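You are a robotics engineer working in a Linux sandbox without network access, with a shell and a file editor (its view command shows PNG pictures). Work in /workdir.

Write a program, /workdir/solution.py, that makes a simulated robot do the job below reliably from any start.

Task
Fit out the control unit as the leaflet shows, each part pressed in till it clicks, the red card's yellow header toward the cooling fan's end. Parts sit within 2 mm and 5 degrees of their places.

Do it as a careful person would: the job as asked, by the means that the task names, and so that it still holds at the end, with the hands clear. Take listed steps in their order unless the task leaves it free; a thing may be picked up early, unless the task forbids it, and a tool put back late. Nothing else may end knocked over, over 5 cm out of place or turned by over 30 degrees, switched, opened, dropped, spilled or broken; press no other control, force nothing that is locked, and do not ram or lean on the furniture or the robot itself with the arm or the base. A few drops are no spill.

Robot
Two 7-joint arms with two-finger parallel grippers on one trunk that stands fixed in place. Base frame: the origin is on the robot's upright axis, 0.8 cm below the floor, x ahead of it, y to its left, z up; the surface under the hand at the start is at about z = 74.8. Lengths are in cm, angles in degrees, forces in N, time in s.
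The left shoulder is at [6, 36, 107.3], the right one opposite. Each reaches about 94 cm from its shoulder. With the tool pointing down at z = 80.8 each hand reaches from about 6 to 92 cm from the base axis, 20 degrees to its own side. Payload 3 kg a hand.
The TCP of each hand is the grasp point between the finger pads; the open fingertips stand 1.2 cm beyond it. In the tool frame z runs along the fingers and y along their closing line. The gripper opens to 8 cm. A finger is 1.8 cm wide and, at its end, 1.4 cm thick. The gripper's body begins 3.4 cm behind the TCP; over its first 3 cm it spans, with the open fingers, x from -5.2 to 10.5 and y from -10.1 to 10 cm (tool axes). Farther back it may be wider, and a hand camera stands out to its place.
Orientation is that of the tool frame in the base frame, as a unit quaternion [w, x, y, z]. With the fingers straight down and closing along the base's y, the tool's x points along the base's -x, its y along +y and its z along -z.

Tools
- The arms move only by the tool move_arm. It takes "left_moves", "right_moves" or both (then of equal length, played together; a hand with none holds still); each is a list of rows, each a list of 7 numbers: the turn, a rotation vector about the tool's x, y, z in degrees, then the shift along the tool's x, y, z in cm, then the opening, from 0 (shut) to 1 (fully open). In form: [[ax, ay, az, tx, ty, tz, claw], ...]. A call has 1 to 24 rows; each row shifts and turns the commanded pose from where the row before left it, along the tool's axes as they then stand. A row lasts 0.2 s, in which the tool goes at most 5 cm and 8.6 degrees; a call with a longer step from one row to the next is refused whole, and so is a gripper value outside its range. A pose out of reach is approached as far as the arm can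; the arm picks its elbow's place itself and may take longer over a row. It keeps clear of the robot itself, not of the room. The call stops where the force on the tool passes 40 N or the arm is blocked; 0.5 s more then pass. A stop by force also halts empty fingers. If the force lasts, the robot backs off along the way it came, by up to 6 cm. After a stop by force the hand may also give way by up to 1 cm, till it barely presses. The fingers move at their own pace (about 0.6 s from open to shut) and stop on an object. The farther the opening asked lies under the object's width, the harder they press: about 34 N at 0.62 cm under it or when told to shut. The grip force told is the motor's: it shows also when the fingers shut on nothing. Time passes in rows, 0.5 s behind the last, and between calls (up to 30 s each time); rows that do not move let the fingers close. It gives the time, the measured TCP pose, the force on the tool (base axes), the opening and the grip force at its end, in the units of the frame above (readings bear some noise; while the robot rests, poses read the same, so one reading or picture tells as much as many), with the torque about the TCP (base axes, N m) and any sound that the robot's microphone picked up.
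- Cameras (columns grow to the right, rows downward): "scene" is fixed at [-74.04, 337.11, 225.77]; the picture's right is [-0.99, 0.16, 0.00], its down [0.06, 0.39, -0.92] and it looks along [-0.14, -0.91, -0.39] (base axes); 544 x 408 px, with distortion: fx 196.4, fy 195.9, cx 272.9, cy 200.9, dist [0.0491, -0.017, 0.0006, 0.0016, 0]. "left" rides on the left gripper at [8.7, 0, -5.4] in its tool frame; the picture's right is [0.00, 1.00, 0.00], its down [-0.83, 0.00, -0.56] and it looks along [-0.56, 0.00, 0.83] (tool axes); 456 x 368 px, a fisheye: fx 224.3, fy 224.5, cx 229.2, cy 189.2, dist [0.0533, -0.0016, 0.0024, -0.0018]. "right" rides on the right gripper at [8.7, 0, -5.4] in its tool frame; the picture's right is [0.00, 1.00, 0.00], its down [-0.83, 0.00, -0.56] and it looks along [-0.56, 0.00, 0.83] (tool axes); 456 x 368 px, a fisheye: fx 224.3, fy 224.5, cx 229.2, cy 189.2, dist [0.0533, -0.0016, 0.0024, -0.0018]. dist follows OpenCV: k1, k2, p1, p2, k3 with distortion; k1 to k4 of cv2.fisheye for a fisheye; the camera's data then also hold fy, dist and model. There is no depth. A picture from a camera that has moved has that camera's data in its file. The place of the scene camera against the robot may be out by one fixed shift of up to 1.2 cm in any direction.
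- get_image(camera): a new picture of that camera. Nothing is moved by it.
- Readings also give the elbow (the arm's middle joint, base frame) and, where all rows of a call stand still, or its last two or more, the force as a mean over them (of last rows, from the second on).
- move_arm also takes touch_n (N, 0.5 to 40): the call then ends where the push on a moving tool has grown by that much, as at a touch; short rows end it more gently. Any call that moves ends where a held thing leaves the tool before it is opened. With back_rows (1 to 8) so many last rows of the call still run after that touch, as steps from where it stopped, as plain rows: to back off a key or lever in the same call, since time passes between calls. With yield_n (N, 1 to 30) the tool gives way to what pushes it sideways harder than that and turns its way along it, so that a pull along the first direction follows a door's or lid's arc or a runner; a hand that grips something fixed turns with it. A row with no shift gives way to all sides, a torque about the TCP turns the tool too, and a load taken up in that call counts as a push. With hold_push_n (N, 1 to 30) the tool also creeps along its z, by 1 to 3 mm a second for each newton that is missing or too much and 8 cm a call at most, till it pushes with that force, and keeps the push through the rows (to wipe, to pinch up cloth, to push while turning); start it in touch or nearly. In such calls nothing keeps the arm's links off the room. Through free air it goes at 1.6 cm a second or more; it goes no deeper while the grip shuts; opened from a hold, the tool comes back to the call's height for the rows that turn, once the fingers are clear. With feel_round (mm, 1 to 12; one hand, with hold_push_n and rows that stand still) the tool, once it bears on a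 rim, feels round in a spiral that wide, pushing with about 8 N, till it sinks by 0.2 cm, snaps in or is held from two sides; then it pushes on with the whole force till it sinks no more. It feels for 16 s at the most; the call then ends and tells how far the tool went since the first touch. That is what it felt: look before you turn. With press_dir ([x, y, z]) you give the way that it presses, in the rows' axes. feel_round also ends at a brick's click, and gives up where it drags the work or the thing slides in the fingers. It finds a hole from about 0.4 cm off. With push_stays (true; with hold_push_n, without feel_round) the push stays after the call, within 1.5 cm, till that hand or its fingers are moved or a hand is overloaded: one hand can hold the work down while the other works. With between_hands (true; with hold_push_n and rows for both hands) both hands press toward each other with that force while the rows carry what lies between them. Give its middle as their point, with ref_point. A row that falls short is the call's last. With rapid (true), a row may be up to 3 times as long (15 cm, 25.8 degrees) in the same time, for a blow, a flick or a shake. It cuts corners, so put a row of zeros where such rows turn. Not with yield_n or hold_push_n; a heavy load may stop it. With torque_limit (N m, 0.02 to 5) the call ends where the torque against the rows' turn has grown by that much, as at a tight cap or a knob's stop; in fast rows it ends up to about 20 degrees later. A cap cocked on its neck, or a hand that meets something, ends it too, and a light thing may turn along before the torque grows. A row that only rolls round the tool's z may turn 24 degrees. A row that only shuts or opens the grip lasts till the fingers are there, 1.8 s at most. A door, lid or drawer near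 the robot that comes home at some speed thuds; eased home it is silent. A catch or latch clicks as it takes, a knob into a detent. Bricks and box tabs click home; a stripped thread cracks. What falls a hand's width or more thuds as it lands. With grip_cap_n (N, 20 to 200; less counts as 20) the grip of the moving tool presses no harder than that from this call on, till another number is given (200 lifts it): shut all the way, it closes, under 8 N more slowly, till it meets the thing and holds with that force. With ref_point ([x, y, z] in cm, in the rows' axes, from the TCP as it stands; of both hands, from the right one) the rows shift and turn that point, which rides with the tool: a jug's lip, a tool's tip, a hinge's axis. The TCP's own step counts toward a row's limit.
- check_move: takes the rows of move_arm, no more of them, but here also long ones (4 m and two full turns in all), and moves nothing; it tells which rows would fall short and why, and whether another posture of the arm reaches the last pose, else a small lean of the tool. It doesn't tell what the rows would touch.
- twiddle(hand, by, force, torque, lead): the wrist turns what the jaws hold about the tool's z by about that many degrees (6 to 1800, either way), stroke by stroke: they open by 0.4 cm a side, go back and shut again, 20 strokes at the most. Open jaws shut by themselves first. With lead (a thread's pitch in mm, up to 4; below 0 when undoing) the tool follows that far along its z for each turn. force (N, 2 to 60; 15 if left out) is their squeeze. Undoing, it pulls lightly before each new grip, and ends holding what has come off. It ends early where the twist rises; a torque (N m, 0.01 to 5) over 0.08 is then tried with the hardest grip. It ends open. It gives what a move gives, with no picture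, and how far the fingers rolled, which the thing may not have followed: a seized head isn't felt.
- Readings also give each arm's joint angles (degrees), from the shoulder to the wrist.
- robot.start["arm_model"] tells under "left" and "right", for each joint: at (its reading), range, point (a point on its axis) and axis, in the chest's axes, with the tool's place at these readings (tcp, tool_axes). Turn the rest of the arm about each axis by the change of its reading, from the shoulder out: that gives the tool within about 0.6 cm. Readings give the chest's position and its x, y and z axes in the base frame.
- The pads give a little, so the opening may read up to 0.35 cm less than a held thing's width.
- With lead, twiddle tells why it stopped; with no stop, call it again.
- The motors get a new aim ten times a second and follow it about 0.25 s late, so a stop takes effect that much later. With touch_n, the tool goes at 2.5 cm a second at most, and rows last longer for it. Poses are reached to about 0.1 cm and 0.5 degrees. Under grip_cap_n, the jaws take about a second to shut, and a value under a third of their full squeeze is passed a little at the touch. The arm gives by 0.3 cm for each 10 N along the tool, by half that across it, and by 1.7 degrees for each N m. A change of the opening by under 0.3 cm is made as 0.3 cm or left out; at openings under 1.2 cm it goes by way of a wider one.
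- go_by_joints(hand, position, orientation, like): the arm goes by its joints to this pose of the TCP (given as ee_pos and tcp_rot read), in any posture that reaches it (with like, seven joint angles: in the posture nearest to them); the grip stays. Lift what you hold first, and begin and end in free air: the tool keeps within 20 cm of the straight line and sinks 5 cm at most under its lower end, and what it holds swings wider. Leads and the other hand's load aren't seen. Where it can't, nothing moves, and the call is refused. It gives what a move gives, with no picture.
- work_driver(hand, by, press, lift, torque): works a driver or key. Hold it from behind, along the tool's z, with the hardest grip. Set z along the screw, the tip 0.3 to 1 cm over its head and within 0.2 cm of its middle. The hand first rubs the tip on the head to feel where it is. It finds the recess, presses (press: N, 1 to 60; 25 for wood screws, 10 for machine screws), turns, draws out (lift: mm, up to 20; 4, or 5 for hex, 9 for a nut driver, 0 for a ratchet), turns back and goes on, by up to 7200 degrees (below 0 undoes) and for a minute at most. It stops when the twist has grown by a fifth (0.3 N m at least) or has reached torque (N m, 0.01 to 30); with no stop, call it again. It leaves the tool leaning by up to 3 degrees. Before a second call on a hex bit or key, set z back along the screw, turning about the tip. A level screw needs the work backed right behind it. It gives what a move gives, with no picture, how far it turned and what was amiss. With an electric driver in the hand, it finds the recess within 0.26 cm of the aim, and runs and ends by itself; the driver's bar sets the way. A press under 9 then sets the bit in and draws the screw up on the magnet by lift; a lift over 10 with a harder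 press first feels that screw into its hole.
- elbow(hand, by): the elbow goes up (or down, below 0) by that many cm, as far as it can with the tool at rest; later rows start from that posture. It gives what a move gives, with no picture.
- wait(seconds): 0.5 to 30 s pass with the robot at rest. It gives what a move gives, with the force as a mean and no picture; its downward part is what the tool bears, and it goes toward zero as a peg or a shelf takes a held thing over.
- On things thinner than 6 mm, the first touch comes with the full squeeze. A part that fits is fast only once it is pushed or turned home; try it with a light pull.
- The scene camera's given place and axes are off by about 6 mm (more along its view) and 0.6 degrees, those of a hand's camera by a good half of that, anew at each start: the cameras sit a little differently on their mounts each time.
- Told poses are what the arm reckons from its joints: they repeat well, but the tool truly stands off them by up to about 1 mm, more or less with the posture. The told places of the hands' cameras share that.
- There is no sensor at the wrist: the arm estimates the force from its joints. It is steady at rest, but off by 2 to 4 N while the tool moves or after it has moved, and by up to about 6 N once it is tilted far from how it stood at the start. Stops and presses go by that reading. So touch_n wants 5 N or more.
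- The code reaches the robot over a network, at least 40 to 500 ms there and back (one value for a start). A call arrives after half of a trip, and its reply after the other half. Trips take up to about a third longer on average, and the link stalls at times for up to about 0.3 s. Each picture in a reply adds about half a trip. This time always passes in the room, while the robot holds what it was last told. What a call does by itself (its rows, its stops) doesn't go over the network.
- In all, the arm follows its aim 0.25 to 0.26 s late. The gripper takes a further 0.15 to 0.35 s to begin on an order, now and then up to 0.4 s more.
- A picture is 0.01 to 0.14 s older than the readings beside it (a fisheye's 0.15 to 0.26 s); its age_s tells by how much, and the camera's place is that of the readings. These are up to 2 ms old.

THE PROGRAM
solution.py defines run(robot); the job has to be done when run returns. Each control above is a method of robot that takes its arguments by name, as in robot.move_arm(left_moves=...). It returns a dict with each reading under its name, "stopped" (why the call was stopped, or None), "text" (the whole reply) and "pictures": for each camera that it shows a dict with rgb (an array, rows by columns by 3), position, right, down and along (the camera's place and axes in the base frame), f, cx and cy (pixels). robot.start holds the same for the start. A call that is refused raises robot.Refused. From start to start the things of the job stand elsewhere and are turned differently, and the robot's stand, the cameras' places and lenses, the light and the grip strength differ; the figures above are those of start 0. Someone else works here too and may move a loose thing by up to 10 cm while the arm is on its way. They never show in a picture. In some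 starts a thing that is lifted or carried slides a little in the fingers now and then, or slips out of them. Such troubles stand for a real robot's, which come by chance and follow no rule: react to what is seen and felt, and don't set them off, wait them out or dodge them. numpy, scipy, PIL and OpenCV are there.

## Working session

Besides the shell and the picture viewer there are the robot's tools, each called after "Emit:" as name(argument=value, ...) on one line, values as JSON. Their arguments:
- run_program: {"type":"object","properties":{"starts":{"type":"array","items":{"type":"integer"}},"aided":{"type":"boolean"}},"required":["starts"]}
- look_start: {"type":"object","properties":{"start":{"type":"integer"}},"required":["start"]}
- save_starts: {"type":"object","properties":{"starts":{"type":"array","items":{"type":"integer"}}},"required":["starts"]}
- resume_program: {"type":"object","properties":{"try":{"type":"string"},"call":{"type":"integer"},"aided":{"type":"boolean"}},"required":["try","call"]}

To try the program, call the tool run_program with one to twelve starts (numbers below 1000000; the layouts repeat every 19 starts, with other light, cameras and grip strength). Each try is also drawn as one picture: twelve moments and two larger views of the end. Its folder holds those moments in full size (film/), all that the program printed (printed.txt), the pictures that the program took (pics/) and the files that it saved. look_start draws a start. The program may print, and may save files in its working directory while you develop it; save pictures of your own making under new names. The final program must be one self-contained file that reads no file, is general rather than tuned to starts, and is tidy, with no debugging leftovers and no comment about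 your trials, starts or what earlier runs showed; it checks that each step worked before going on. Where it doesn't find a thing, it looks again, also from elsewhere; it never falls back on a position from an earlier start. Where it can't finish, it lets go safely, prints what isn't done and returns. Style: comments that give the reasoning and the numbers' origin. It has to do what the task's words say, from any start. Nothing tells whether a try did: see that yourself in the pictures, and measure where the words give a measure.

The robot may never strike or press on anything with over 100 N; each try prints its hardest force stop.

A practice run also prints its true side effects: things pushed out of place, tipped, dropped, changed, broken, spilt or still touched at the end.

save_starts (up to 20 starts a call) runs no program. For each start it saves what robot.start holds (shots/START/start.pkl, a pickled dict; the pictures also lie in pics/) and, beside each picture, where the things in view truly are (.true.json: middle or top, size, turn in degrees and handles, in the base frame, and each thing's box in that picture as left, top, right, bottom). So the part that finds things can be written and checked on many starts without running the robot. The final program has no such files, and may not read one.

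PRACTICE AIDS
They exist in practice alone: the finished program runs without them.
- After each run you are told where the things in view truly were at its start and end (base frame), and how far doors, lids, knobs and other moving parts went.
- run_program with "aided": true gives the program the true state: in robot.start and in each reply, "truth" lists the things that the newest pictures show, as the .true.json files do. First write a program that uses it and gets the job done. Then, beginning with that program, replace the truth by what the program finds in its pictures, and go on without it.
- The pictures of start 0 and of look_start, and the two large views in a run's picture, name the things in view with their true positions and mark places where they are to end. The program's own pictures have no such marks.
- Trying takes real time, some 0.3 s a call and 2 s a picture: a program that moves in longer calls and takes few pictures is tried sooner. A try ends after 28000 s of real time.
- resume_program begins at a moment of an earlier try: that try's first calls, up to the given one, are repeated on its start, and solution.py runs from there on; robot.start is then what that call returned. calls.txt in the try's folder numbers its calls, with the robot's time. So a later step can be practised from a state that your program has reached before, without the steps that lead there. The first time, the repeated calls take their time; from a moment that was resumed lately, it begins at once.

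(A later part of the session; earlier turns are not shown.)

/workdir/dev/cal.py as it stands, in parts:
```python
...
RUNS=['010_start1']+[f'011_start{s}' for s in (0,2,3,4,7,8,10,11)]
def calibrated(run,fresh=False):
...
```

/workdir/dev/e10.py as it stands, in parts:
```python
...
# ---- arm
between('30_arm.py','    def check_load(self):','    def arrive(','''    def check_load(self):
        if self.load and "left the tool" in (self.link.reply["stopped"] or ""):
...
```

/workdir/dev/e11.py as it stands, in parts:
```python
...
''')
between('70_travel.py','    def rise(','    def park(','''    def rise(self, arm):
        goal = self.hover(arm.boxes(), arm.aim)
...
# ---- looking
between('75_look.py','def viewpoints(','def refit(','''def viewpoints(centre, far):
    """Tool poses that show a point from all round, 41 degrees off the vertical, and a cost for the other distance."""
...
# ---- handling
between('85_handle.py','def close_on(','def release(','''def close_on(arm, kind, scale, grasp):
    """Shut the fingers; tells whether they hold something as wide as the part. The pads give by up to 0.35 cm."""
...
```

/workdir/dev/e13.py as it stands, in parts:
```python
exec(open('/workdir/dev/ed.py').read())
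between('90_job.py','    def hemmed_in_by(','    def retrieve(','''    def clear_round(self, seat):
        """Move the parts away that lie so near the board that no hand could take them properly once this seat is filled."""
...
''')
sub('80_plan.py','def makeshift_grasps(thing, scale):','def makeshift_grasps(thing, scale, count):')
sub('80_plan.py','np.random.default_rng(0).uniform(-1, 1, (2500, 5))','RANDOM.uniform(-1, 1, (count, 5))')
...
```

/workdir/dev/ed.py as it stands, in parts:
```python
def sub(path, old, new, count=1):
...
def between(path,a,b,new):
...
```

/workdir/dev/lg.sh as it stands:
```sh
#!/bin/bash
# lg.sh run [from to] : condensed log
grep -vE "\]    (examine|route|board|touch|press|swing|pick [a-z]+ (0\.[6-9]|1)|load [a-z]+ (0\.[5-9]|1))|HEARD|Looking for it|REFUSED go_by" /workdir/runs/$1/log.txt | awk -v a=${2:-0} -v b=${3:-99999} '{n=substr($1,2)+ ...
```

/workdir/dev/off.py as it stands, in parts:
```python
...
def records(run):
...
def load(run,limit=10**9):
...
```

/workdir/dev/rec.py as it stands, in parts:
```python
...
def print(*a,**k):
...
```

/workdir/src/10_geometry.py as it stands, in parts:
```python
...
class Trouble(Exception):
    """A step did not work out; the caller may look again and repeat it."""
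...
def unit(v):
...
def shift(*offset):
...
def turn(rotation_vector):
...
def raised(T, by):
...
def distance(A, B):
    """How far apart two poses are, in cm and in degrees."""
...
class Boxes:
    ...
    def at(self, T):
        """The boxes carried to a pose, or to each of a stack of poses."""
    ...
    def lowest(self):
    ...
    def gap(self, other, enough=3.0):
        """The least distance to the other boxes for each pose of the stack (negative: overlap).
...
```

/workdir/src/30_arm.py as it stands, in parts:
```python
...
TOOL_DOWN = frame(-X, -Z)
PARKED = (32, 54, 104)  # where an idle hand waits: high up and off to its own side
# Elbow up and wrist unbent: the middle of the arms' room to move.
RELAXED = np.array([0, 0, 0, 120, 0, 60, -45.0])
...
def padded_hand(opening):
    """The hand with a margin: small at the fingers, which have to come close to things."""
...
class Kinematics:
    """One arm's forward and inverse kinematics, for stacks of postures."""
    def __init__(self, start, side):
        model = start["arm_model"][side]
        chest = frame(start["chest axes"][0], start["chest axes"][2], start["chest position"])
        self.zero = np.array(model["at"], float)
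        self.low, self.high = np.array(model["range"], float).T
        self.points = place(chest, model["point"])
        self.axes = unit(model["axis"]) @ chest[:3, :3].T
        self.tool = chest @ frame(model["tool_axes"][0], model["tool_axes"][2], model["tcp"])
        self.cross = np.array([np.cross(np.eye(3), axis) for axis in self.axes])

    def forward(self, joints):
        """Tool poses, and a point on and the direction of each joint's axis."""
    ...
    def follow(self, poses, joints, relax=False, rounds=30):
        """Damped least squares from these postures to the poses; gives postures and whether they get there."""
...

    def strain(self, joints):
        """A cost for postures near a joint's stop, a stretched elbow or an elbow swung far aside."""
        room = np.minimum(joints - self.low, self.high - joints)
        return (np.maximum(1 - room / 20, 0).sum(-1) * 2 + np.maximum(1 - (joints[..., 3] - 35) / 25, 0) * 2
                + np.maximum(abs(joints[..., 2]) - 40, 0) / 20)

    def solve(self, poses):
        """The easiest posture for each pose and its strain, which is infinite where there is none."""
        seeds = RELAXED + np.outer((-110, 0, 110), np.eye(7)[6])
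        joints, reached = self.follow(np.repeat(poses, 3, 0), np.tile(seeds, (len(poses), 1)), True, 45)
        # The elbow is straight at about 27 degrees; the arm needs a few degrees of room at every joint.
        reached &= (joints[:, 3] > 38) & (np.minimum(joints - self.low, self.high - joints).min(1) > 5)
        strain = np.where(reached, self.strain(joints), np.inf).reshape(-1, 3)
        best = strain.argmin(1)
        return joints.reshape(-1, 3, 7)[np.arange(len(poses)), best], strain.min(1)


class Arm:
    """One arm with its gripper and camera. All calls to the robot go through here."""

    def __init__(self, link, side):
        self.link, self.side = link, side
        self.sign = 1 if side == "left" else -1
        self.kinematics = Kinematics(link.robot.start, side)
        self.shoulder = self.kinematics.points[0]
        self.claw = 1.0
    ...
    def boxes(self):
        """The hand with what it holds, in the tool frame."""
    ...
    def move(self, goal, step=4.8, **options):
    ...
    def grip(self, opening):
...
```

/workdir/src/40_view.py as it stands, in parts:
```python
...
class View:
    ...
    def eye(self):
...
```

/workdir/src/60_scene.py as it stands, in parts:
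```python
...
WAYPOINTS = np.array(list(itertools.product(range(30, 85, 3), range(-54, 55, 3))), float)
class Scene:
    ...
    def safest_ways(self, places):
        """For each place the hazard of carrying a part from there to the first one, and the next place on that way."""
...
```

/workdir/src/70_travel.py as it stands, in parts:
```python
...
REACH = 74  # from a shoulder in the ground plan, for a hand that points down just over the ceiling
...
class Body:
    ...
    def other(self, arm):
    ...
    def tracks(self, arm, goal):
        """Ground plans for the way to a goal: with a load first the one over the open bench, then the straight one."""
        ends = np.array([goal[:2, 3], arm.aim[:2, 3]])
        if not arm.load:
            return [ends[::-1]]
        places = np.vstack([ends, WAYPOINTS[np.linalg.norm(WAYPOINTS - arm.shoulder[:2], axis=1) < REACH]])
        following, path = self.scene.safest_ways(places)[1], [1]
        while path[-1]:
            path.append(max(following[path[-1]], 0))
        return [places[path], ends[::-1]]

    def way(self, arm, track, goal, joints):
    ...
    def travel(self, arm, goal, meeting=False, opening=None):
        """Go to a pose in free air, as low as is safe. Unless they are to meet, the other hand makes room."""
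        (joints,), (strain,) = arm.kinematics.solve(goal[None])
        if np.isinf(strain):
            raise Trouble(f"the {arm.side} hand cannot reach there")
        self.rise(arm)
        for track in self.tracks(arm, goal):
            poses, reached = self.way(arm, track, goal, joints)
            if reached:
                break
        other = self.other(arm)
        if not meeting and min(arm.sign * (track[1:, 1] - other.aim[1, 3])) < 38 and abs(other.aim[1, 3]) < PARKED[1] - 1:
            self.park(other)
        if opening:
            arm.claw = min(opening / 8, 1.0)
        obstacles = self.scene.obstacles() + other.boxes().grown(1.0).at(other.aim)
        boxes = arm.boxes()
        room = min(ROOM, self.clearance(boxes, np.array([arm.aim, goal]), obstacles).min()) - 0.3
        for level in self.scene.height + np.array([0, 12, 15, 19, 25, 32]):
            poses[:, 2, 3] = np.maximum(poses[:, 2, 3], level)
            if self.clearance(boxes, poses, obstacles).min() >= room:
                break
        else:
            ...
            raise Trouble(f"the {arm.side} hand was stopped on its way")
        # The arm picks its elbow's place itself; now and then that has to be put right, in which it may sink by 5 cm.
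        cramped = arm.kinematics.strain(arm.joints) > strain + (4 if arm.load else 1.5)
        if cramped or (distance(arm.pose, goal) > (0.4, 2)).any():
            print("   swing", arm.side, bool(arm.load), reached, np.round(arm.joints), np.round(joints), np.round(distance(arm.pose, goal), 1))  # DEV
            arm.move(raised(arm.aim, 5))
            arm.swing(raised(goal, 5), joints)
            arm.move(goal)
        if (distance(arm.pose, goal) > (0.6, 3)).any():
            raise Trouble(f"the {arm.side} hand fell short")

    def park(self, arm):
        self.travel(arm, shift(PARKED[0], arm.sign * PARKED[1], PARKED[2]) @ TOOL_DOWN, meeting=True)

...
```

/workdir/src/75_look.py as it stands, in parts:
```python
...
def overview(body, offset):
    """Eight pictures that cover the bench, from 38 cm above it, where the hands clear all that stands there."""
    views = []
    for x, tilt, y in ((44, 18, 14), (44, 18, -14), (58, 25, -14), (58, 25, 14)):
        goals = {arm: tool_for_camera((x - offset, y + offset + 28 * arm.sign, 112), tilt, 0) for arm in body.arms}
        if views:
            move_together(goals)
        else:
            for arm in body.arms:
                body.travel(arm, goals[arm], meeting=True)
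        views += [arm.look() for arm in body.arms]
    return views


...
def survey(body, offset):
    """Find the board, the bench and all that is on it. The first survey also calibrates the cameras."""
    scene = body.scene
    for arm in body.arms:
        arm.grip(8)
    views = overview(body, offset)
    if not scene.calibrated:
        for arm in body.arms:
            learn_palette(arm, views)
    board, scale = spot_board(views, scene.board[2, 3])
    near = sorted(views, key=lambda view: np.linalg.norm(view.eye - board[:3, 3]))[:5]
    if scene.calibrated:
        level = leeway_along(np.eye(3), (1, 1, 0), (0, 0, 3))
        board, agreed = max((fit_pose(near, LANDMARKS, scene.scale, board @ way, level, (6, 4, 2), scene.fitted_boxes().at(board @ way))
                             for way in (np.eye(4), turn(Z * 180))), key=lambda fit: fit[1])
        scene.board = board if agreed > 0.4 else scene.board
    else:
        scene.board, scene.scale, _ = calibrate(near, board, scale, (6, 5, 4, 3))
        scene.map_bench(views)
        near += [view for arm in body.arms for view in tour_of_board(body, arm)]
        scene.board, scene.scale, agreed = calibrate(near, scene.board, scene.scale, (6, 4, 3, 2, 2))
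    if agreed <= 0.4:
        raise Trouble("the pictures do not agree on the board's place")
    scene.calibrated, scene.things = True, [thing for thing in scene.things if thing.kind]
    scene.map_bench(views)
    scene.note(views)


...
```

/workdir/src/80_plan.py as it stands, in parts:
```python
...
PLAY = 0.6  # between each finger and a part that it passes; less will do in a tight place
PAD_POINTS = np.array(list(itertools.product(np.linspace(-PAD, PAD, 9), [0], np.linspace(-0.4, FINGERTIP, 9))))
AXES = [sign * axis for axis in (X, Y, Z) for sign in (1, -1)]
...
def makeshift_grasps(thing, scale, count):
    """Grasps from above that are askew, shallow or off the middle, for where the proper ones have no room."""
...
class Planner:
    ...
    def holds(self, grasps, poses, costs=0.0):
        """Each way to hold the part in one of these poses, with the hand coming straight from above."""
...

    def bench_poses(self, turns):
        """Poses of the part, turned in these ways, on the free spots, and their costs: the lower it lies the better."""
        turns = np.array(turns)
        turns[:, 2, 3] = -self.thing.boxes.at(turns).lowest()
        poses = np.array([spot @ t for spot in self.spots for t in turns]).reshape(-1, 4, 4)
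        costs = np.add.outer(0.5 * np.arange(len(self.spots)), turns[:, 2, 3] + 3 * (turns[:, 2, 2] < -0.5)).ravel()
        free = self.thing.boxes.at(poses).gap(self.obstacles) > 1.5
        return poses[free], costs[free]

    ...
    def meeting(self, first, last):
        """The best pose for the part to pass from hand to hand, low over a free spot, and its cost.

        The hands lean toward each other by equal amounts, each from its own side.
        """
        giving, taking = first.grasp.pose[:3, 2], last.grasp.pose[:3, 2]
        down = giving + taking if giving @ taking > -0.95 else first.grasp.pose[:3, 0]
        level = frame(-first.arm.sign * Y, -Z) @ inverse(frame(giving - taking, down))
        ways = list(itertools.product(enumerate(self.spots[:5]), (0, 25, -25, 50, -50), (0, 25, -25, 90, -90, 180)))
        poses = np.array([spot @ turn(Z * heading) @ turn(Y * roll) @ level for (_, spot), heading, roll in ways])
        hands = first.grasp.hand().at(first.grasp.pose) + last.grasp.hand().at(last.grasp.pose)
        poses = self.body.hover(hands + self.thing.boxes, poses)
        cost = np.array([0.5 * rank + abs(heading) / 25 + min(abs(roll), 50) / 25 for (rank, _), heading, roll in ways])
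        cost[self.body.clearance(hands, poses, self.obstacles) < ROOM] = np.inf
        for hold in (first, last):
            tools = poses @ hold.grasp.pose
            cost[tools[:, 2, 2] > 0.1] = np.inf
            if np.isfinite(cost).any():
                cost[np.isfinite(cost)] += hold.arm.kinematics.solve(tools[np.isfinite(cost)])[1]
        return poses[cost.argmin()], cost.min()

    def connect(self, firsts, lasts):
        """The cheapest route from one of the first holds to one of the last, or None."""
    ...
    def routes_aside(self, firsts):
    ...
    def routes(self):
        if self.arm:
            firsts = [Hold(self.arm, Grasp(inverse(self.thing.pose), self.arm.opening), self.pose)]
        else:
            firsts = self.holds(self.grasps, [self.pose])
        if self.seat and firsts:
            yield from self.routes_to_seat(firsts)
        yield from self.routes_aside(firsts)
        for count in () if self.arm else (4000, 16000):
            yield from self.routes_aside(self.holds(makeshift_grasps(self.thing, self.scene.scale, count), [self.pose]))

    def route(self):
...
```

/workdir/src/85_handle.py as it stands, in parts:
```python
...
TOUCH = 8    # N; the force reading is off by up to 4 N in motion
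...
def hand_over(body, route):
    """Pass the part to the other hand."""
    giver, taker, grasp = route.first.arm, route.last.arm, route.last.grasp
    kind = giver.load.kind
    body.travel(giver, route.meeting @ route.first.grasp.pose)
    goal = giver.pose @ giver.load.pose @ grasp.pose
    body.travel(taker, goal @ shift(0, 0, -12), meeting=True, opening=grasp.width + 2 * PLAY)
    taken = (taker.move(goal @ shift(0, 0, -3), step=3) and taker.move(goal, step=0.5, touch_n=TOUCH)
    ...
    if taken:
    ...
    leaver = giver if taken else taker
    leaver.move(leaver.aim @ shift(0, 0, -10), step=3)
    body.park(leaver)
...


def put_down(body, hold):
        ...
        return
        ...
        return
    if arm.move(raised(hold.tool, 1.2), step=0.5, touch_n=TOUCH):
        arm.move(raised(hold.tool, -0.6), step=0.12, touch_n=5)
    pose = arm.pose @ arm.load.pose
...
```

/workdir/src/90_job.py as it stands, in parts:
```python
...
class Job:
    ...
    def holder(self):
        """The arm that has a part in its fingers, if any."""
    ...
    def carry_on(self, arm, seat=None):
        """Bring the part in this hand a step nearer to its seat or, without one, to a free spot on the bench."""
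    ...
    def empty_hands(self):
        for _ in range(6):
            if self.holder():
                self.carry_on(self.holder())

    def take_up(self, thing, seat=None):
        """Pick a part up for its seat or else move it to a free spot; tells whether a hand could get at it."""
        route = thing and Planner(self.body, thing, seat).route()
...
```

```bash
cd /workdir && dev/lg.sh 014_start13 330 420; echo;  dev/lg.sh 014_start13 660 1000; grep -n "swing" runs/014_start13/log.txt | awk -F'[][]' '$2>770 && $2<830' | cut -c1-220; python3 dev/calls.py 014_start13 778 786
```

```text
[346] DROP yellow fuse [52.3 24.4 84.8]|[355] locate yellow fuse [68.3 6. 81. ] 0.3|[365] located [68.32 6. 80.84] [-0.43 -0.07 0.9 ] 0.18|[365] no yellow fuse is in sight.|[402] locate yellow fuse [60.7 15.6 79.8] 0.03|[402] no yellow fuse is in sight.|

[672] the right hand cannot reach there.|[720] DROP red fuse [45.5 20.6 84.5]|ok|[785] the right hand fell short.|[816] the right hand fell short.|[846] the right hand fell short.|[895] locate blue fuse [30.6 21.1 74.6] 1.0|[906] the right hand fell short.|[941] locate blue fuse [32.4 20.9 75.8] 0.4|[957] located [30.74 21.13 75.05] [-1. 0.01 0.02] 0.92|[966] there is nowhere to put the blue fuse.|[966] FAILED blue fuse|[966] At the end: there is nowhere to put the blue fuse.|[977] DROP blue fuse [56.2 16.2 85. ]|[985] locate blue fuse [57.6 4.5 77. ] 1.0|[995] located [57.55 4.76 77.38] [-0. 0.02 1. ] 0.86|
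157:[782]    swing right False True [162. -69. -91. 126. -59.  84. -81.] [  54.   43.   22.   86.  -11.   74. -162.] [19.2 54.5]
160:[786]    swing left False True [-95. -46.  72. 131.  33.  85. -44.] [ -6. -11.  -6. 132.  -4.  74. -10.] [0.2 0.2]
161:[791]    swing right False False [129. -61. -79. 118. -44.  92.  69.] [ 15.  -1.  15. 122.   9.  74.  26.] [0.  0.3]
164:[813]    swing right False False [ 49. -18.  10. 159. -29.  49.  64.] [ 54.  31.  19. 112. -46.  31.  77.] [36.2 29.1]
167:[817]    swing left False True [-104.  -61.   80.  115.   48.   99.  -42.] [ -1.   1.  -1. 119.  -1.  76.  -2.] [0.1 0.1]
168:[821]    swing right False True [130. -78. -75. 108. -59. 108.  64.] [  9.   6.   9. 113.   4.  77.  17.] [0.1 0.3]
778 image left
779 move l 24 {} t 1572.4 [30.3, 44.6, 99.63] F [2.3, 1.5, -2.0] o 8.01  
780 move l 9 {} t 1574.9 [32.0, 54.11, 103.88] F [3.6, 1.5, -1.8] o 8.01  
781 move r 24 {} t 1582.7 [27.63, 2.77, 91.91] F [0.0, -2.1, 2.9] o 8.01  
782 move r 10 {} t 1584.4 [27.4, 6.26, 91.21] F [0.4, -2.5, 1.4] o 8.01  
783 move r 2 {} t 1586.0 [27.4, 6.19, 96.17] F [0.8, -0.2, 1.2] o 8.01  
784 go_by_joints REFUSED it found no way there; nothing moved
785 move r 7 {} t 1587.1 [27.38, 6.42, 96.09] F [0.5, -0.6, 1.1] o 8.01  
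786 move l 10 {} t 1590.9 [46.71, 46.11, 104.28] F [2.7, 3.0, -2.9] o 8.01  
```

```bash
cd /workdir && cat > dev/t31.py <<'EOF'
exec(open('/workdir/dev/off.py').read())
run=sys.argv[1]; a,b=int(sys.argv[2]),int(sys.argv[3]); side=sys.argv[4]
rs=records(run); start=next(rs)[2]; K=Kinematics(start,side)
print(K.low,K.high)
prev=None
for i,(n,k,r) in enumerate(rs,1):
    if i>b: break
    if i<a or isinstance(r,str) or n=='get_image': continue
    j=np.array(r[side+'_joint angles'])
    if prev is not None and abs(j-prev).max()<6: continue
    prev=j
    T,p,ax=K.forward(j); S,E,W=p[0,1],p[0,3],p[0,5]
    u=unit(W-S); up=unit(Z-u*u[2]); e=E-S-u*((E-S)@u)
    sw=np.degrees(np.arctan2(np.cross(up,e)@u,e@up))
    print(i,n[:4],len(k.get(side+'_moves',[])),np.round(j).astype(int),'sw',int(sw),'d',int(np.linalg.norm(W-S)),np.round(r[side+'_ee_pos']).astype(int),'z',T[0,:3,2].round(1),'E',np.round(E).astype(int))
EOF
python3 dev/t31.py 014_start13 0 260 right
```

```text
[-164.  -99. -164.    6. -164.  -33. -209.] [164.  99. 164. 174. 164. 179. 119.]
1 move 0 [ 10   8   5 116  -1  56  14] sw 0 d 51 [ 62 -22 102] z [-0. -0. -1.] E [ 18 -33 137]
2 move 6 [ 14   2  10 118   6  75  21] sw 0 d 50 [ 51 -14 104] z [-0.3 -0.  -1. ] E [ 14 -32 139]
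5 move 6 [ -1  -5  -6 126  -2  75  -6] sw 0 d 46 [ 51 -42 104] z [-0.3  0.  -1. ] E [ 11 -37 140]
8 move 4 [-1 16 -5 99  0 75 -6] sw -1 d 58 [ 66 -42 105] z [-0.2 -0.  -1. ] E [ 22 -37 136]
11 move 6 [15 22  5 90  1 77 20] sw 1 d 61 [ 66 -14 105] z [-0.2  0.  -1. ] E [ 24 -30 134]
14 move 14 [-10 -45 -24 160 -19  63 -19] sw 20 d 29 [ 32 -54 104] z [ 0. -0. -1.] E [-11 -36 135]
29 move 22 [  29   40    9   87   14   59 -111] sw 5 d 62 [59  9 90] z [-0.2  0.2 -1. ] E [ 28 -22 127]
31 move 13 [  57   22  -12  124  -53   11 -103] sw -4 d 47 [48 10 89] z [ 0.5  0.2 -0.9] E [ 18 -21 133]
33 move 13 [ 66  50 -13  70 -18  75 -57] sw -9 d 66 [51 19 89] z [ 0.3 -0.4 -0.9] E [ 20 -10 121]
35 move 14 [ 63  23 -17 122  12  19  -2] sw -6 d 48 [51  9 90] z [ 0.2  0.2 -1. ] E [ 17 -20 133]
37 move 14 [ 44  46 -17  79  42  74  53] sw -11 d 64 [60  8 90] z [-0.4  0.3 -0.9] E [ 28 -18 124]
39 move 10 [ 83  42 -36  94   7  52  90] sw -23 d 60 [51 16 90] z [ 0.2 -0.2 -1. ] E [ 14 -11 127]
41 move 19 [ 28 -72 -54 156 -50  86   9] sw 67 d 31 [ 32 -54 104] z [ 0.  0. -1.] E [-16 -55 122]
45 move 22 [62 59  3 62 -3 60 -2] sw 2 d 68 [40 33 83] z [-0. -0. -1.] E [ 20  -8 117]
48 move 16 [62 68  3 57 -4 56 -3] sw 2 d 69 [40 33 76] z [-0. -0. -1.] E [ 21  -7 112]
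50 move 4 [62 59  4 61 -4 60 -3] sw 3 d 68 [40 33 84] z [-0. -0. -1.] E [ 20  -8 117]
52 move 15 [ -13    1   27  155   79   43 -145] sw 0 d 31 [ 42 -19  87] z [ 0.   0.7 -0.7] E [ 15 -34 139]
58 move 4 [ -19  -14   19  158   63   58 -137] sw -4 d 30 [ 42 -26  94] z [ 0.   0.7 -0.7] E [  7 -33 140]
59 move 16 [-59 -45  24 160  19  63 -50] sw -21 d 29 [ 32 -54 104] z [ 0. -0. -1.] E [  0 -20 135]
76 move 20 [ 33  44  37  98 -37  48  57] sw 24 d 58 [35 25 85] z [ 0.  0. -1.] E [ 26 -17 125]
78 move 19 [ 23  61  54  85 -53  62 -74] sw 44 d 62 [38 27 83] z [-0. -0. -1.] E [ 31 -18 118]
81 move 16 [ 26  68  49  82 -57  57 -73] sw 45 d 63 [38 27 76] z [-0. -0. -1.] E [ 31 -17 114]
83 move 4 [ 22  61  55  86 -54  62 -74] sw 45 d 62 [38 27 84] z [-0. -0. -1.] E [ 31 -18 118]
85 move 21 [-82  51  75 161 -30  13 -71] sw 51 d 28 [ 42 -19  87] z [-0.   0.7 -0.7] E [ 18 -61 125]
91 move 4 [-108   58   94  162  -28   35  -73] sw 58 d 28 [ 42 -26  94] z [ 0.   0.7 -0.7] E [  6 -64 124]
92 move 24 [-149   66  128  155  -48   87    9] sw 60 d 31 [ 32 -53 104] z [-0.1 -0.  -1. ] E [-14 -55 125]
93 move 2 [-150   73  126  156  -51   88   10] sw 69 d 31 [ 32 -54 104] z [-0. -0. -1.] E [-16 -56 121]
94 move 2 [-147   74  131  150  -46   94   11] sw 72 d 34 [ 32 -54 109] z [ 0.  0. -1.] E [-15 -57 121]
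95 go_b 0 [-29 -44  -5 155  -4  69 -31] sw 4 d 31 [ 32 -54 109] z [ 0. -0. -1.] E [ -8 -29 136]
96 move 2 [-29 -42  -6 161  -4  61 -31] sw 4 d 28 [ 32 -54 104] z [ 0. -0. -1.] E [ -7 -30 136]
119 move 17 [  30  -22  -34  158   44   51 -123] sw 12 d 30 [ 42 -28  98] z [ 0.   0.7 -0.7] E [  3 -43 139]
120 move 3 [  41   -9  -32  158   66   44 -136] sw 4 d 30 [ 42 -21  91] z [-0.   0.7 -0.7] E [ 10 -38 140]
121 move 6 [  44   -3  -31  156   74   44 -141] sw 1 d 31 [ 42 -19  89] z [-0.   0.7 -0.7] E [ 13 -35 139]
126 move 14 [ 56  50 -18  79  35  50 -80] sw -13 d 64 [60 17 86] z [-0.1  0.3 -1. ] E [ 25 -13 122]
127 move 20 [  6 -52 -38 159 -31  69  -8] sw 36 d 29 [ 32 -54 104] z [-0. -0. -1.] E [-14 -43 132]
161 move 13 [ 26   0   3 156 -56  12  84] sw 0 d 31 [ 41 -12  88] z [ 0.3 -0.  -0.9] E [ 13 -32 139]
163 move 12 [ 11 -55 -43 158 -36  72  -4] sw 43 d 30 [ 32 -54 104] z [ 0. -0. -1.] E [-15 -46 130]
173 move 17 [ 42 -26 -47 159  37  47  61] sw 19 d 29 [ 42 -28  97] z [-0.   0.7 -0.7] E [  4 -46 138]
174 move 3 [ 60 -10 -51 158  64  41  44] sw 8 d 30 [ 42 -21  91] z [-0.   0.7 -0.7] E [ 11 -40 139]
175 move 7 [ 64  -3 -51 156  75  43  38] sw 2 d 31 [ 42 -19  89] z [-0.   0.7 -0.7] E [ 13 -36 139]
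180 move 24 [ 72  40 -28  96  29  54 -40] sw -17 d 59 [50 14 86] z [-0.1  0.  -1. ] E [ 18 -13 127]
181 move 7 [ 60  56 -23  69  22  60 -68] sw -19 d 67 [60 17 86] z [-0.  0. -1.] E [ 24 -11 119]
186 move 4 [ 58  59 -20  70  22  52 -69] sw -17 d 66 [60 17 80] z [ 0.  0. -1.] E [ 25 -11 117]
192 move 19 [ 72  -1 -42 122   8  74  27] sw 0 d 48 [ 47 -10 104] z [-0.3 -0.  -1. ] E [ 13 -33 139]
195 move 6 [ 56 -22 -54 133 -16  77  12] sw 19 d 43 [ 47 -38 104] z [-0.3  0.  -1. ] E [  7 -46 138]
198 move 4 [ 55  16 -62 109  14  74 -12] sw -15 d 54 [ 62 -38 105] z [-0.2  0.  -1. ] E [ 19 -30 137]
201 move 6 [ 67  26 -52  95  24  79  10] sw -21 d 59 [ 62 -10 105] z [-0.2  0.  -1. ] E [ 19 -22 133]
204 move 12 [ 68  11 -51 138   0  45 -43] sw -8 d 40 [ 51 -25  90] z [-0.1 -0.2 -1. ] E [ 16 -28 137]
206 move 12 [  37   28  -26  101   35   65 -126] sw -12 d 57 [ 66 -16  94] z [-0.2  0.3 -0.9] E [ 25 -26 132]
208 move 14 [  44   26  -15  100    7   75 -184] sw -6 d 58 [56 -6 95] z [-0.3 -0.2 -0.9] E [ 23 -23 132]
212 move 4 [  44   34  -15   99    9   68 -185] sw -8 d 58 [57 -5 87] z [-0.3 -0.2 -0.9] E [ 25 -21 129]
214 move 10 [  43   20  -21  123   29   54 -147] sw -7 d 48 [ 52 -12  87] z [-0.3  0.2 -0.9] E [ 21 -26 134]
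216 move 14 [ 63  16 -22 137  55  15 -69] sw -6 d 41 [49 -4 87] z [ 0.2  0.3 -0.9] E [ 16 -23 136]
220 move 10 [  44   24  -20  119   39   47 -124] sw -8 d 49 [56 -9 87] z [-0.2  0.3 -0.9] E [ 22 -24 133]
222 move 19 [-12 -44 -22 160 -17  63 -20] sw 19 d 29 [ 32 -54 104] z [-0.  0. -1.] E [-11 -36 135]
243 move 13 [ 86   4 -63 153  61  17 -94] sw -3 d 32 [ 47 -22  88] z [ 0.2  0.3 -0.9] E [ 14 -30 139]
245 move 18 [  76   12  -48  148   22   28 -172] sw -9 d 36 [ 46 -18  85] z [-0. -0. -1.] E [ 15 -26 137]
247 move 11 [  78    2  -40  147   -8   50 -196] sw -1 d 36 [ 37 -14  88] z [-0.2 -0.3 -0.9] E [ 13 -30 139]
249 move 24 [ 12 -46 -31 165 -21  64 -61] sw 25 d 26 [ 33 -44 100] z [-0.1  0.1 -1. ] E [-11 -44 134]
250 move 9 [ -9 -45 -25 160 -19  64 -18] sw 21 d 29 [ 32 -54 104] z [-0.  0. -1.] E [-11 -37 135]
```

```bash
cd /workdir && ls shots | head -30 | tr '\n' ' '; python3 - <<'EOF'
import json,glob,collections
for s in range(19):
    seen={}
    for f in glob.glob(f'/workdir/shots/{s}/pics/*.true.json'):
        d=json.load(open(f))
        d=d if isinstance(d,list) else d.get('things',d)
        for t in d:
            if max(t.get('size',[0]))>13 and 'chassis' not in t['name'] and 'unit' not in t['name']: seen[t['name']]=([round(x) for x in t.get('centre',t.get('top'))],[round(x) for x in t['size']])
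    print(s,seen)
EOF
```

```text
0 1 10 11 12 13 14 15 16 17 18 2 3 4 5 6 7 8 9 0 {}
1 {}
2 {}
3 {}
4 {}
5 {}
6 {}
7 {}
8 {}
9 {}
10 {}
11 {}
12 {}
13 {}
14 {}
15 {}
16 {}
17 {}
18 {}
```

View /workdir/start0/pics/000_scene.png

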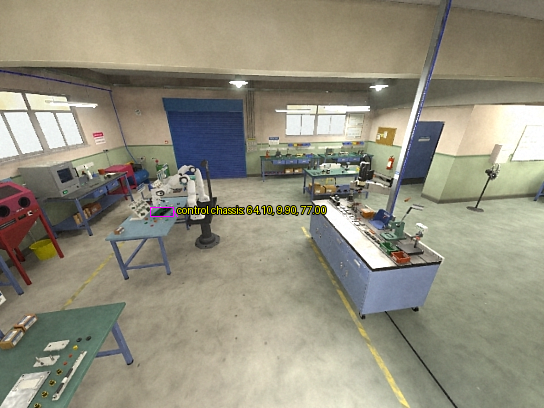

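```bash
cd /workdir && cat dev/cal.py | head -30; cat > dev/t32.py <<'EOF'
exec(open('/workdir/dev/cal.py').read())
for run in RUNS:
    sc,arms,views,truth=calibrated(run)
    P=np.array([shift(54,s*58,104)@TOOL_DOWN for s in(1,-1)])
    print(run,sc.board[:2,3],sc.clutter.poses[:,:3,3].round().tolist(),padded_hand(8).at(P).gap(sc.clutter,30))
EOF
python3 dev/t32.py
```

```text
exec(open('/workdir/dev/off.py').read())
import functools
RUNS=['010_start1']+[f'011_start{s}' for s in (0,2,3,4,7,8,10,11)]
def calibrated(run,fresh=False):
    link,arms,views,truth=load(run)
    for a in arms.values(): learn_palette(a,views[:8])
    sc=Scene(); f=f'/workdir/runs/{run}/cal.pkl'
    if os.path.exists(f) and not fresh: sc.board,sc.scale,arms['left'].mount,arms['right'].mount=pickle.load(open(f,'rb'))
    else:
        pose,k=spot_board(views[:8],BENCH_GUESS+1.5)
        near=[v for v in views[:8] if np.linalg.norm(v.eye[:2]-pose[:2,3])<42]
        pose,k,ag=calibrate(near,pose,k,(6,5,4,3))
        sc.board,sc.scale,ag=calibrate(near+views[8:20],pose,k,(6,4,3,2,2))
        pickle.dump((sc.board,sc.scale,arms['left'].mount,arms['right'].mount),open(f,'wb'))
    sc.map_bench(views[:8])
    return sc,arms,views,truth
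NAMES={'plug-in relay':'relay','cartridge fuse':'fuse','two-way':'2-way','three-way':'3-way','four-way':'4-way','five-way':'5-way','encoder':'encoder','cooling':'fan','pillar':'pillar','logic':'card'}
def short(t): return next((v for k,v in NAMES.items() if k in t['name']),None)
def true_top(t):
    n=short(t); a=t['yaw']+(180 if n in('relay','fuse','encoder') else -90 if 'way' in n else 0)
    return place(turn(Z*a),X) if t['tilt']>45 else Z
010_start1 [74.83 -6.07] [[102.0, -2.0, 79.0]] [30. 30.]
011_start0 [64.09  9.85] [[97.0, 12.0, 81.0], [100.0, -43.0, 75.0], [101.0, -30.0, 75.0]] [30. 30.]
011_start2 [51.41 10.93] [[84.0, 24.0, 80.0], [96.0, -39.0, 74.0], [95.0, -26.0, 74.0]] [26.44 30.  ]
011_start3 [61.74 11.76] [[99.0, 20.0, 79.0], [100.0, -42.0, 73.0], [101.0, -29.0, 73.0]] [30. 30.]
011_start4 [71.2  11.89] [[97.0, 35.0, 80.0]] [30. 30.]
011_start7 [56.06 -1.76] [[94.0, 4.0, 79.0], [85.0, -61.0, 73.0], [88.0, -47.0, 73.0]] [30.   21.77]
011_start8 [53.69 17.97] [[87.0, 21.0, 80.0], [100.0, -19.0, 74.0], [99.0, -33.0, 74.0]] [25.18 30.  ]
011_start10 [68.51 14.15] [[105.0, 20.0, 79.0]] [30. 30.]
011_start11 [59.57 -2.59] [[92.0, 10.0, 79.0], [96.0, -40.0, 74.0], [96.0, 56.0, 74.0]] [30. 30.]
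```

```bash
cd /workdir && python3 dev/t31.py 014_start13 770 912 right | cut -c1-130; cat > dev/t33.py <<'EOF'
exec(open('/workdir/dev/off.py').read())
run=sys.argv[1]; W=[int(x) for x in sys.argv[2:]]
for i,(n,k,r) in enumerate(records(run)):
    if i in W: print(i,n,r if isinstance(r,str) else r['text'][:420])
    if i>max(W): break
EOF
python3 dev/t33.py 014_start13 782 813
```

```text
[-164.  -99. -164.    6. -164.  -33. -209.] [164.  99. 164. 174. 164. 179. 119.]
771 move 0 [-48 -42  13 161  10  61 -43] sw -11 d 28 [ 32 -54 104] z [ 0. -0. -1.] E [ -3 -23 136]
781 move 24 [155 -45 -93 134 -42  67 -84] sw 45 d 42 [28  3 92] z [-0.2 -0.2 -1. ] E [ 30 -38 129]
782 move 10 [162 -69 -91 126 -59  84 -81] sw 69 d 46 [27  6 91] z [-0.2 -0.2 -1. ] E [ 37 -37 119]
783 move 2 [163 -80 -81 123 -63  98 -77] sw 84 d 48 [27  6 96] z [-0.2 -0.2 -1. ] E [ 38 -37 114]
790 move 24 [132 -63 -74 130 -62  89  43] sw 66 d 44 [ 42  -6 102] z [ 0.  -0.1 -1. ] E [ 30 -51 124]
791 move 8 [129 -61 -79 118 -44  92  69] sw 66 d 50 [ 47 -10 104] z [-0.3 -0.  -1. ] E [ 29 -52 124]
793 go_b 0 [ 18  -3  12 117   9  81  26] sw 0 d 50 [ 47 -10 109] z [-0.3  0.  -1. ] E [ 11 -33 139]
794 move 2 [ 18  -1  12 122   9  74  26] sw 0 d 48 [ 47 -10 104] z [-0.3  0.  -1. ] E [ 13 -32 139]
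797 move 6 [  3 -12  -5 134  -2  74  -1] sw 1 d 42 [ 47 -38 104] z [-0.3  0.  -1. ] E [  7 -37 140]
800 move 4 [  3   8  -5 110   0  72  -2] sw 0 d 54 [ 62 -38 105] z [-0.2 -0.  -1. ] E [ 18 -36 138]
803 move 6 [18 17  7 96  2 74 24] sw 2 d 59 [ 62 -10 105] z [-0.2  0.  -1. ] E [ 22 -30 135]
806 move 14 [-12 -44 -23 160 -17  63 -20] sw 19 d 29 [ 32 -54 104] z [-0.  0. -1.] E [-11 -36 135]
813 move 20 [ 49 -18  10 159 -29  49  64] sw -3 d 29 [29 -9 95] z [ 0.3 -0.3 -0.9] E [  3 -37 140]
814 move 2 [136 -68 -65 150 -69 104  94] sw 67 d 34 [ 29  -9 100] z [ 0.3 -0.3 -0.9] E [ 31 -50 122]
821 move 15 [130 -78 -75 108 -59 108  64] sw 87 d 54 [ 55 -18 104] z [-0.3 -0.  -1. ] E [ 32 -54 116]
823 go_b 0 [ 22   4  -4 108   5  84  17] sw 0 d 54 [ 55 -18 109] z [-0.3 -0.  -1. ] E [ 16 -33 138]
824 move 2 [ 22   6  -3 113   6  77  16] sw 0 d 52 [ 55 -18 104] z [-0.3  0.  -1. ] E [ 17 -32 138]
827 move 6 [  6   3 -16 117  -2  76 -10] sw 0 d 50 [ 55 -46 104] z [-0.3  0.  -1. ] E [ 16 -37 139]
830 move 4 [  3  24 -15  87   4  78 -12] sw -6 d 62 [ 70 -46 105] z [-0.2 -0.  -1. ] E [ 26 -37 133]
833 move 6 [21 27 -8 82  6 80 13] sw -3 d 63 [ 70 -18 105] z [-0.2 -0.  -1. ] E [ 27 -29 132]
836 move 14 [ -5 -47 -29 160 -23  65 -15] sw 25 d 29 [ 32 -54 104] z [ 0.  0. -1.] E [-12 -38 134]
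843 move 20 [ 55 -20   3 160 -32  51  68] sw -1 d 29 [ 29 -10  95] z [ 0.3 -0.3 -0.9] E [  4 -38 140]
844 move 2 [ 58 -26   1 157 -29  59  63] sw 0 d 30 [ 29 -10 100] z [ 0.3 -0.3 -0.9] E [  2 -42 139]
851 move 9 [ 44   2 -21 118   7  75  21] sw 0 d 50 [ 51 -14 104] z [-0.3 -0.  -1. ] E [ 14 -32 139]
854 move 6 [ 32  -7 -38 127  -6  75  -2] sw 4 d 46 [ 51 -42 104] z [-0.3 -0.  -1. ] E [ 11 -39 139]
857 move 4 [ 27  18 -36 100  10  75 -12] sw -11 d 57 [ 65 -42 105] z [-0.2  0.  -1. ] E [ 22 -33 135]
860 move 6 [ 42  23 -27  91  13  78  12] sw -10 d 61 [ 65 -14 105] z [-0.2 -0.  -1. ] E [ 23 -26 134]
863 move 13 [ 16  21 -38 135  26  28 -13] sw -12 d 42 [ 53 -57  85] z [ 0. -0. -1.] E [ 24 -36 135]
865 move 11 [ 38  42 -58 118  28  34  57] sw -34 d 50 [ 63 -58  88] z [ 0.  -0.3 -0.9] E [ 30 -26 128]
867 move 19 [-16  23 -15 121  43  34 -95] sw -5 d 49 [ 59 -65  88] z [ 0.3  0.2 -0.9] E [ 24 -43 133]
870 move 15 [ 18  -1  11 122   8  74  26] sw 0 d 48 [ 47 -10 104] z [-0.3 -0.  -1. ] E [ 12 -32 139]
873 move 6 [  3 -13  -6 135  -2  74  -2] sw 1 d 42 [ 47 -38 104] z [-0.3  0.  -1. ] E [  7 -37 140]
876 move 4 [  3   7  -5 110   0  72  -2] sw 0 d 53 [ 62 -38 105] z [-0.2 -0.  -1. ] E [ 18 -36 138]
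879 move 6 [18 17  6 97  2 74 24] sw 1 d 58 [ 62 -10 105] z [-0.2 -0.  -1. ] E [ 22 -30 135]
882 move 14 [ -7  17 -16 136  10  26  -1] sw -4 d 42 [ 53 -57  85] z [ 0. -0. -1.] E [ 22 -40 135]
884 move 11 [ 20  30 -39 120  -1  31  76] sw -18 d 49 [ 63 -58  88] z [ 0.  -0.3 -0.9] E [ 28 -34 132]
886 move 18 [-40  22   9 122  29  29 -86] sw 3 d 48 [ 59 -65  88] z [ 0.3  0.2 -0.9] E [ 22 -47 134]
901 move 22 [ 46  23  24 131 -10   9 -14] sw 9 d 44 [24 20 87] z [ 0.   0.3 -0.9] E [ 17 -20 133]
903 move 15 [ 83  34 -13 105 -16  37  78] sw -6 d 56 [29 27 87] z [ 0.3  0.  -1. ] E [ 11 -12 129]
904 move 2 [ 72  28   0 104 -24  43  81] sw 0 d 56 [30 27 92] z [ 0.3  0.  -1. ] E [ 13 -15 131]
905 go_b 0 [ 62  30  12 101 -35  48  96] sw 6 d 57 [30 27 92] z [ 0.3 -0.  -0.9] E [ 15 -15 130]
908 move 14 [ 20   6  -2 113   5  77  16] sw 0 d 52 [ 55 -18 104] z [-0.3 -0.  -1. ] E [ 17 -32 138]
911 move 6 [  4   3 -15 117  -2  76 -10] sw 0 d 50 [ 55 -46 104] z [-0.3  0.  -1. ] E [ 16 -37 138]
782 move_arm time: 1584.4
left_ee_pos: [31.98, 54.12, 103.88]
left_tcp_rot: [0.001, 0.001, 1.0, 0.0]
left_ft_force: [3.8, 0.5, -1.2]
left_torque: [0.05, 0.37, -0.03]
left_opening: 8.01
left_grasp_force: 0.0
left_joint angles: [-96.1, -69.4, 53.2, 156.6, 49.0, 84.2, -77.6]
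left_elbow: [15.5, 9.01, 123.1]
right_ee_pos: [27.4, 6.26, 91.21]
right_tcp_rot: [0.087, 0.99, 0.044, -0.104]
right_ft_force: [0.4, -2.5, 1.4]
right_torque: [0.
813 move_arm time: 1648.4
left_ee_pos: [32.01, 54.03, 103.96]
left_tcp_rot: [0.0, 0.0, 1.0, -0.001]
left_ft_force: [3.0, 0.9, -2.2]
left_torque: [0.03, 0.25, 0.03]
left_opening: 8.01
left_grasp_force: 0.0
left_joint angles: [-94.8, -67.8, 52.5, 156.6, 47.8, 83.1, -76.3]
left_elbow: [14.79, 9.29, 123.9]
right_ee_pos: [29.17, -9.19, 94.68]
right_tcp_rot: [0.133, -0.122, 0.969, -0.168]
right_ft_force: [-1.9, -2.7, 3.8]
right_torque:
```

```bash
cd /workdir && rm -rf src_ctx3 && cp -r src src_ctx4 && cat > /tmp/e1.py <<'EOF'
exec(open('/workdir/dev/ed.py').read())
sub('30_arm.py','''PARKED = (32, 54, 104)  # where an idle hand waits: high up and off to its own side''',
'''# Where an idle hand waits: high up, off to its own side, and so far out that the upper arm does not lean back.
PARKED = (54, 58, 104)''')
sub('30_arm.py','''        self.cross = np.array([np.cross(np.eye(3), axis) for axis in self.axes])
''','''        self.cross = np.array([np.cross(np.eye(3), axis) for axis in self.axes])
        self.missed = []  # poses that the arm failed to get to, as it also keeps clear of the robot
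''')
between('30_arm.py','    def strain(self, joints):','class Arm:','''    def strain(self, joints):
        """A cost for postures near a joint's stop, a stretched elbow, or an elbow swung far aside or back."""
        room = np.minimum(joints - self.low, self.high - joints)
        return (np.maximum(1 - room / 20, 0).sum(-1) * 2 + np.maximum(1 - (joints[..., 3] - 35) / 25, 0) * 2
                + np.maximum(abs(joints[..., 2]) - 40, 0) / 20 + np.maximum(-joints[..., 1], 0) / 15)

    def solve(self, poses, room=6):
        """The easiest posture for each pose, with so many degrees of room at each joint, and its strain (infinite if none)."""
        seeds = RELAXED + np.outer((-110, 0, 110), np.eye(7)[6])
        joints, reached = self.follow(np.repeat(poses, 3, 0), np.tile(seeds, (len(poses), 1)), True, 45)
        # The elbow is straight at about 27 degrees.
        reached &= (joints[:, 3] > 32 + room) & (np.minimum(joints - self.low, self.high - joints).min(1) > room)
        strain = np.where(reached, self.strain(joints), np.inf).reshape(-1, 3)
        for missed in self.missed:  # within some 10 cm or 40 degrees
            strain += 20 * np.maximum(1 - np.linalg.norm((poses - missed) * (1, 1, 1, 0.1), axis=(1, 2)), 0)[:, None]
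        return joints.reshape(-1, 3, 7)[np.arange(len(poses)), strain.argmin(1)], strain.min(1)


''')
sub('70_travel.py','arm.kinematics.solve(goal[None])','arm.kinematics.solve(goal[None], room=1)')
sub('70_travel.py','''        if opening:
''','''        if opening and not arm.load:
''')
sub('70_travel.py','''        if (distance(arm.pose, goal) > (0.6, 3)).any():
            raise''','''        if (distance(arm.pose, goal) > (0.6, 3)).any():
            arm.kinematics.missed.append(goal)
            raise''')
sub('70_travel.py','''        """Ground plans for the way to a goal: with a load first the one over the open bench, then the straight one."""
        ends = np.array([goal[:2, 3], arm.aim[:2, 3]])
        if not arm.load:
            return [ends[::-1]]
        places = np.vstack([ends, WAYPOINTS[np.linalg.norm(WAYPOINTS - arm.shoulder[:2], axis=1) < REACH]])
        following, path = self.scene.safest_ways(places)[1], [1]
        while path[-1]:
            path.append(max(following[path[-1]], 0))
        return [places[path], ends[::-1]]
''','''        """Ground plans for the way to a goal: with a load over the open bench, then straight, then by the arm's mid range."""
        start, end = arm.aim[:2, 3], goal[:2, 3]
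        if arm.load:
            places = np.vstack([end, start, WAYPOINTS[np.linalg.norm(WAYPOINTS - arm.shoulder[:2], axis=1) < REACH]])
            following, path = self.scene.safest_ways(places)[1], [1]
            while path[-1]:
                path.append(max(following[path[-1]], 0))
            yield places[path]
        yield np.array([start, end])
        yield np.array([start, arm.shoulder[:2] + 0.7 * REACH * unit((start + end) / 2 - arm.shoulder[:2]), end])
''')
sub('70_travel.py','''        if not meeting and min(arm.sign * (track[1:, 1] - other.aim[1, 3])) < 38 and abs(other.aim[1, 3]) < PARKED[1] - 1:
            self.park(other)''','''        if not meeting and min(arm.sign * (track[1:, 1] - other.aim[1, 3])) < 38:
            self.park(other)''')
sub('70_travel.py','''        self.travel(arm, shift(PARKED[0], arm.sign * PARKED[1], PARKED[2]) @ TOOL_DOWN, meeting=True)''',
'''        goal = shift(np.multiply(PARKED, (1, arm.sign, 1))) @ TOOL_DOWN
        if distance(arm.aim, goal)[0] > 1:
            self.travel(arm, goal, meeting=True)''')
sub('75_look.py','''    for arm in body.arms:
        arm.grip(8)
    views = overview''','''    views = overview''')
sub('75_look.py','body.travel(arm, goals[arm], meeting=True)','body.travel(arm, goals[arm], meeting=True, opening=8)')
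# planner
sub('80_plan.py','''        for hold in (first, last):
            tools = poses @ hold.grasp.pose
            cost[tools[:, 2, 2] > 0.1] = np.inf
            if np.isfinite(cost).any():
                cost[np.isfinite(cost)] += hold.arm.kinematics.solve(tools[np.isfinite(cost)])[1]
''','''        for hold, back in itertools.product((first, last), (0, RUN_UP)):
            tools = poses @ hold.grasp.pose @ shift(0, 0, -back)
            cost[tools[:, 2, 2] > 0.1] = np.inf
            if np.isfinite(cost).any():
                cost[np.isfinite(cost)] += hold.arm.kinematics.solve(tools[np.isfinite(cost)])[1] / 2
''')
sub('80_plan.py','''PAD_POINTS =''','''RUN_UP = 11  # the hands meet and part along their fingers, from beyond each other's bulk
PAD_POINTS =''')
sub('85_handle.py','shift(0, 0, -12)','shift(0, 0, -RUN_UP)')
sub('85_handle.py','shift(0, 0, -10)','shift(0, 0, -RUN_UP)')
sub('80_plan.py','''    def bench_poses(self, turns):
        """Poses of the part, turned in these ways, on the free spots, and their costs: the lower it lies the better."""
        turns = np.array(turns)
        turns[:, 2, 3] = -self.thing.boxes.at(turns).lowest()
''','''    def bench_poses(self, turns, over=0.2):
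        """Poses of the part, turned in these ways, so high over the free spots, and their costs: the flatter the better."""
        turns = np.array(turns)
        turns[:, 2, 3] += over - self.thing.boxes.at(turns).lowest()
''')
sub('80_plan.py','''        for count in () if self.arm else (4000, 16000):
            yield from self.routes_aside(self.holds(makeshift_grasps(self.thing, self.scene.scale, count), [self.pose]))
''','''        if self.arm:  # if it cannot be laid on a face, it is let go with the fingertips on the bench
            as_held = [turn(Z * yaw) @ TOOL_DOWN @ self.thing.pose for yaw in range(0, 360, 45)]
            yield self.connect(firsts, self.holds([firsts[0].grasp], *self.bench_poses(as_held, 1.5)))
        else:
            for count in (4000, 16000):
                yield from self.routes_aside(self.holds(makeshift_grasps(self.thing, self.scene.scale, count), [self.pose]))
''')
sub('85_handle.py','''    if arm.move(raised(hold.tool, 1.2), step=0.5, touch_n=TOUCH):
        arm.move(raised(hold.tool, -0.6), step=0.12, touch_n=5)''','''    if arm.move(raised(hold.tool, 1.0), step=0.5, touch_n=TOUCH):
        arm.move(raised(arm.aim, scene.height - arm.boxes().at(arm.aim).lowest() - 0.6), step=0.12, touch_n=5)''')
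sub('90_job.py','''        for _ in range(6):
            if self.holder():
                self.carry_on(self.holder())
''','''        for _ in range(6):
            if not self.holder():
                return
            self.carry_on(self.holder())
        raise Trouble("no spot on the bench is free")
''')
EOF
python3 /tmp/e1.py && python3 dev/t30.py | grep -E "^(True|False|014)"
```

```text
014_start16 494 494 left red fuse 2.41 [39.63 10.81 82.32]
True
014_start16 613 612 left board pillar 1.09 [ 35.89 -13.69  86.07]
True
014_start4 813 813 left board pillar 1.22 [62.29 -4.02 84.11]
True
014_start13 966 966 right blue fuse 2.63 [30.4  22.15 83.37]
True
```

```bash
cd /workdir && python3 dev/calls.py 014_start13 343 356 | cut -c1-150; python3 dev/pics.py 014_start13 2 1.3 348 350 352 353 354 355
```

```text
343 move l 1 {} t 762.0 [38.92, 34.58, 87.89] F [1.5, -1.3, -0.8] o 3.82  
344 move l 4 {} t 763.5 [38.82, 42.54, 93.88] F [3.4, 1.1, 0.9] o 3.82  
345 move l 15 {} t 767.2 [31.94, 53.98, 104.11] F [2.9, 1.5, 1.1] o 3.82  
346 move r 16 {} t 771.7 [52.28, 24.38, 84.8] F [-0.6, -2.1, 2.3] o 4.11 thud, thud, thud 
347 move r 21 {} t 776.9 [31.87, -53.87, 104.17] F [1.0, -0.5, 1.0] o 4.11 thud 
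348 move l 10 {} t 780.8 [47.83, 31.85, 91.65] F [2.2, 1.2, -0.3] o 7.96  
349 image left
350 move l 11 {} t 784.1 [62.27, 24.52, 94.45] F [-0.1, -0.1, -0.2] o 7.96  
351 image left
352 move l 14 {} t 788.9 [52.19, 14.25, 94.45] F [3.1, 2.4, -1.8] o 7.96  
353 image left
354 move l 3 {} t 790.6 [52.19, 14.25, 94.45] F [3.2, 2.5, -1.9] o 7.96  
355 image left
356 move l 8 {} t 793.8 [72.51, 3.42, 88.08] F [1.5, 0.8, 1.3] o 7.96  
```

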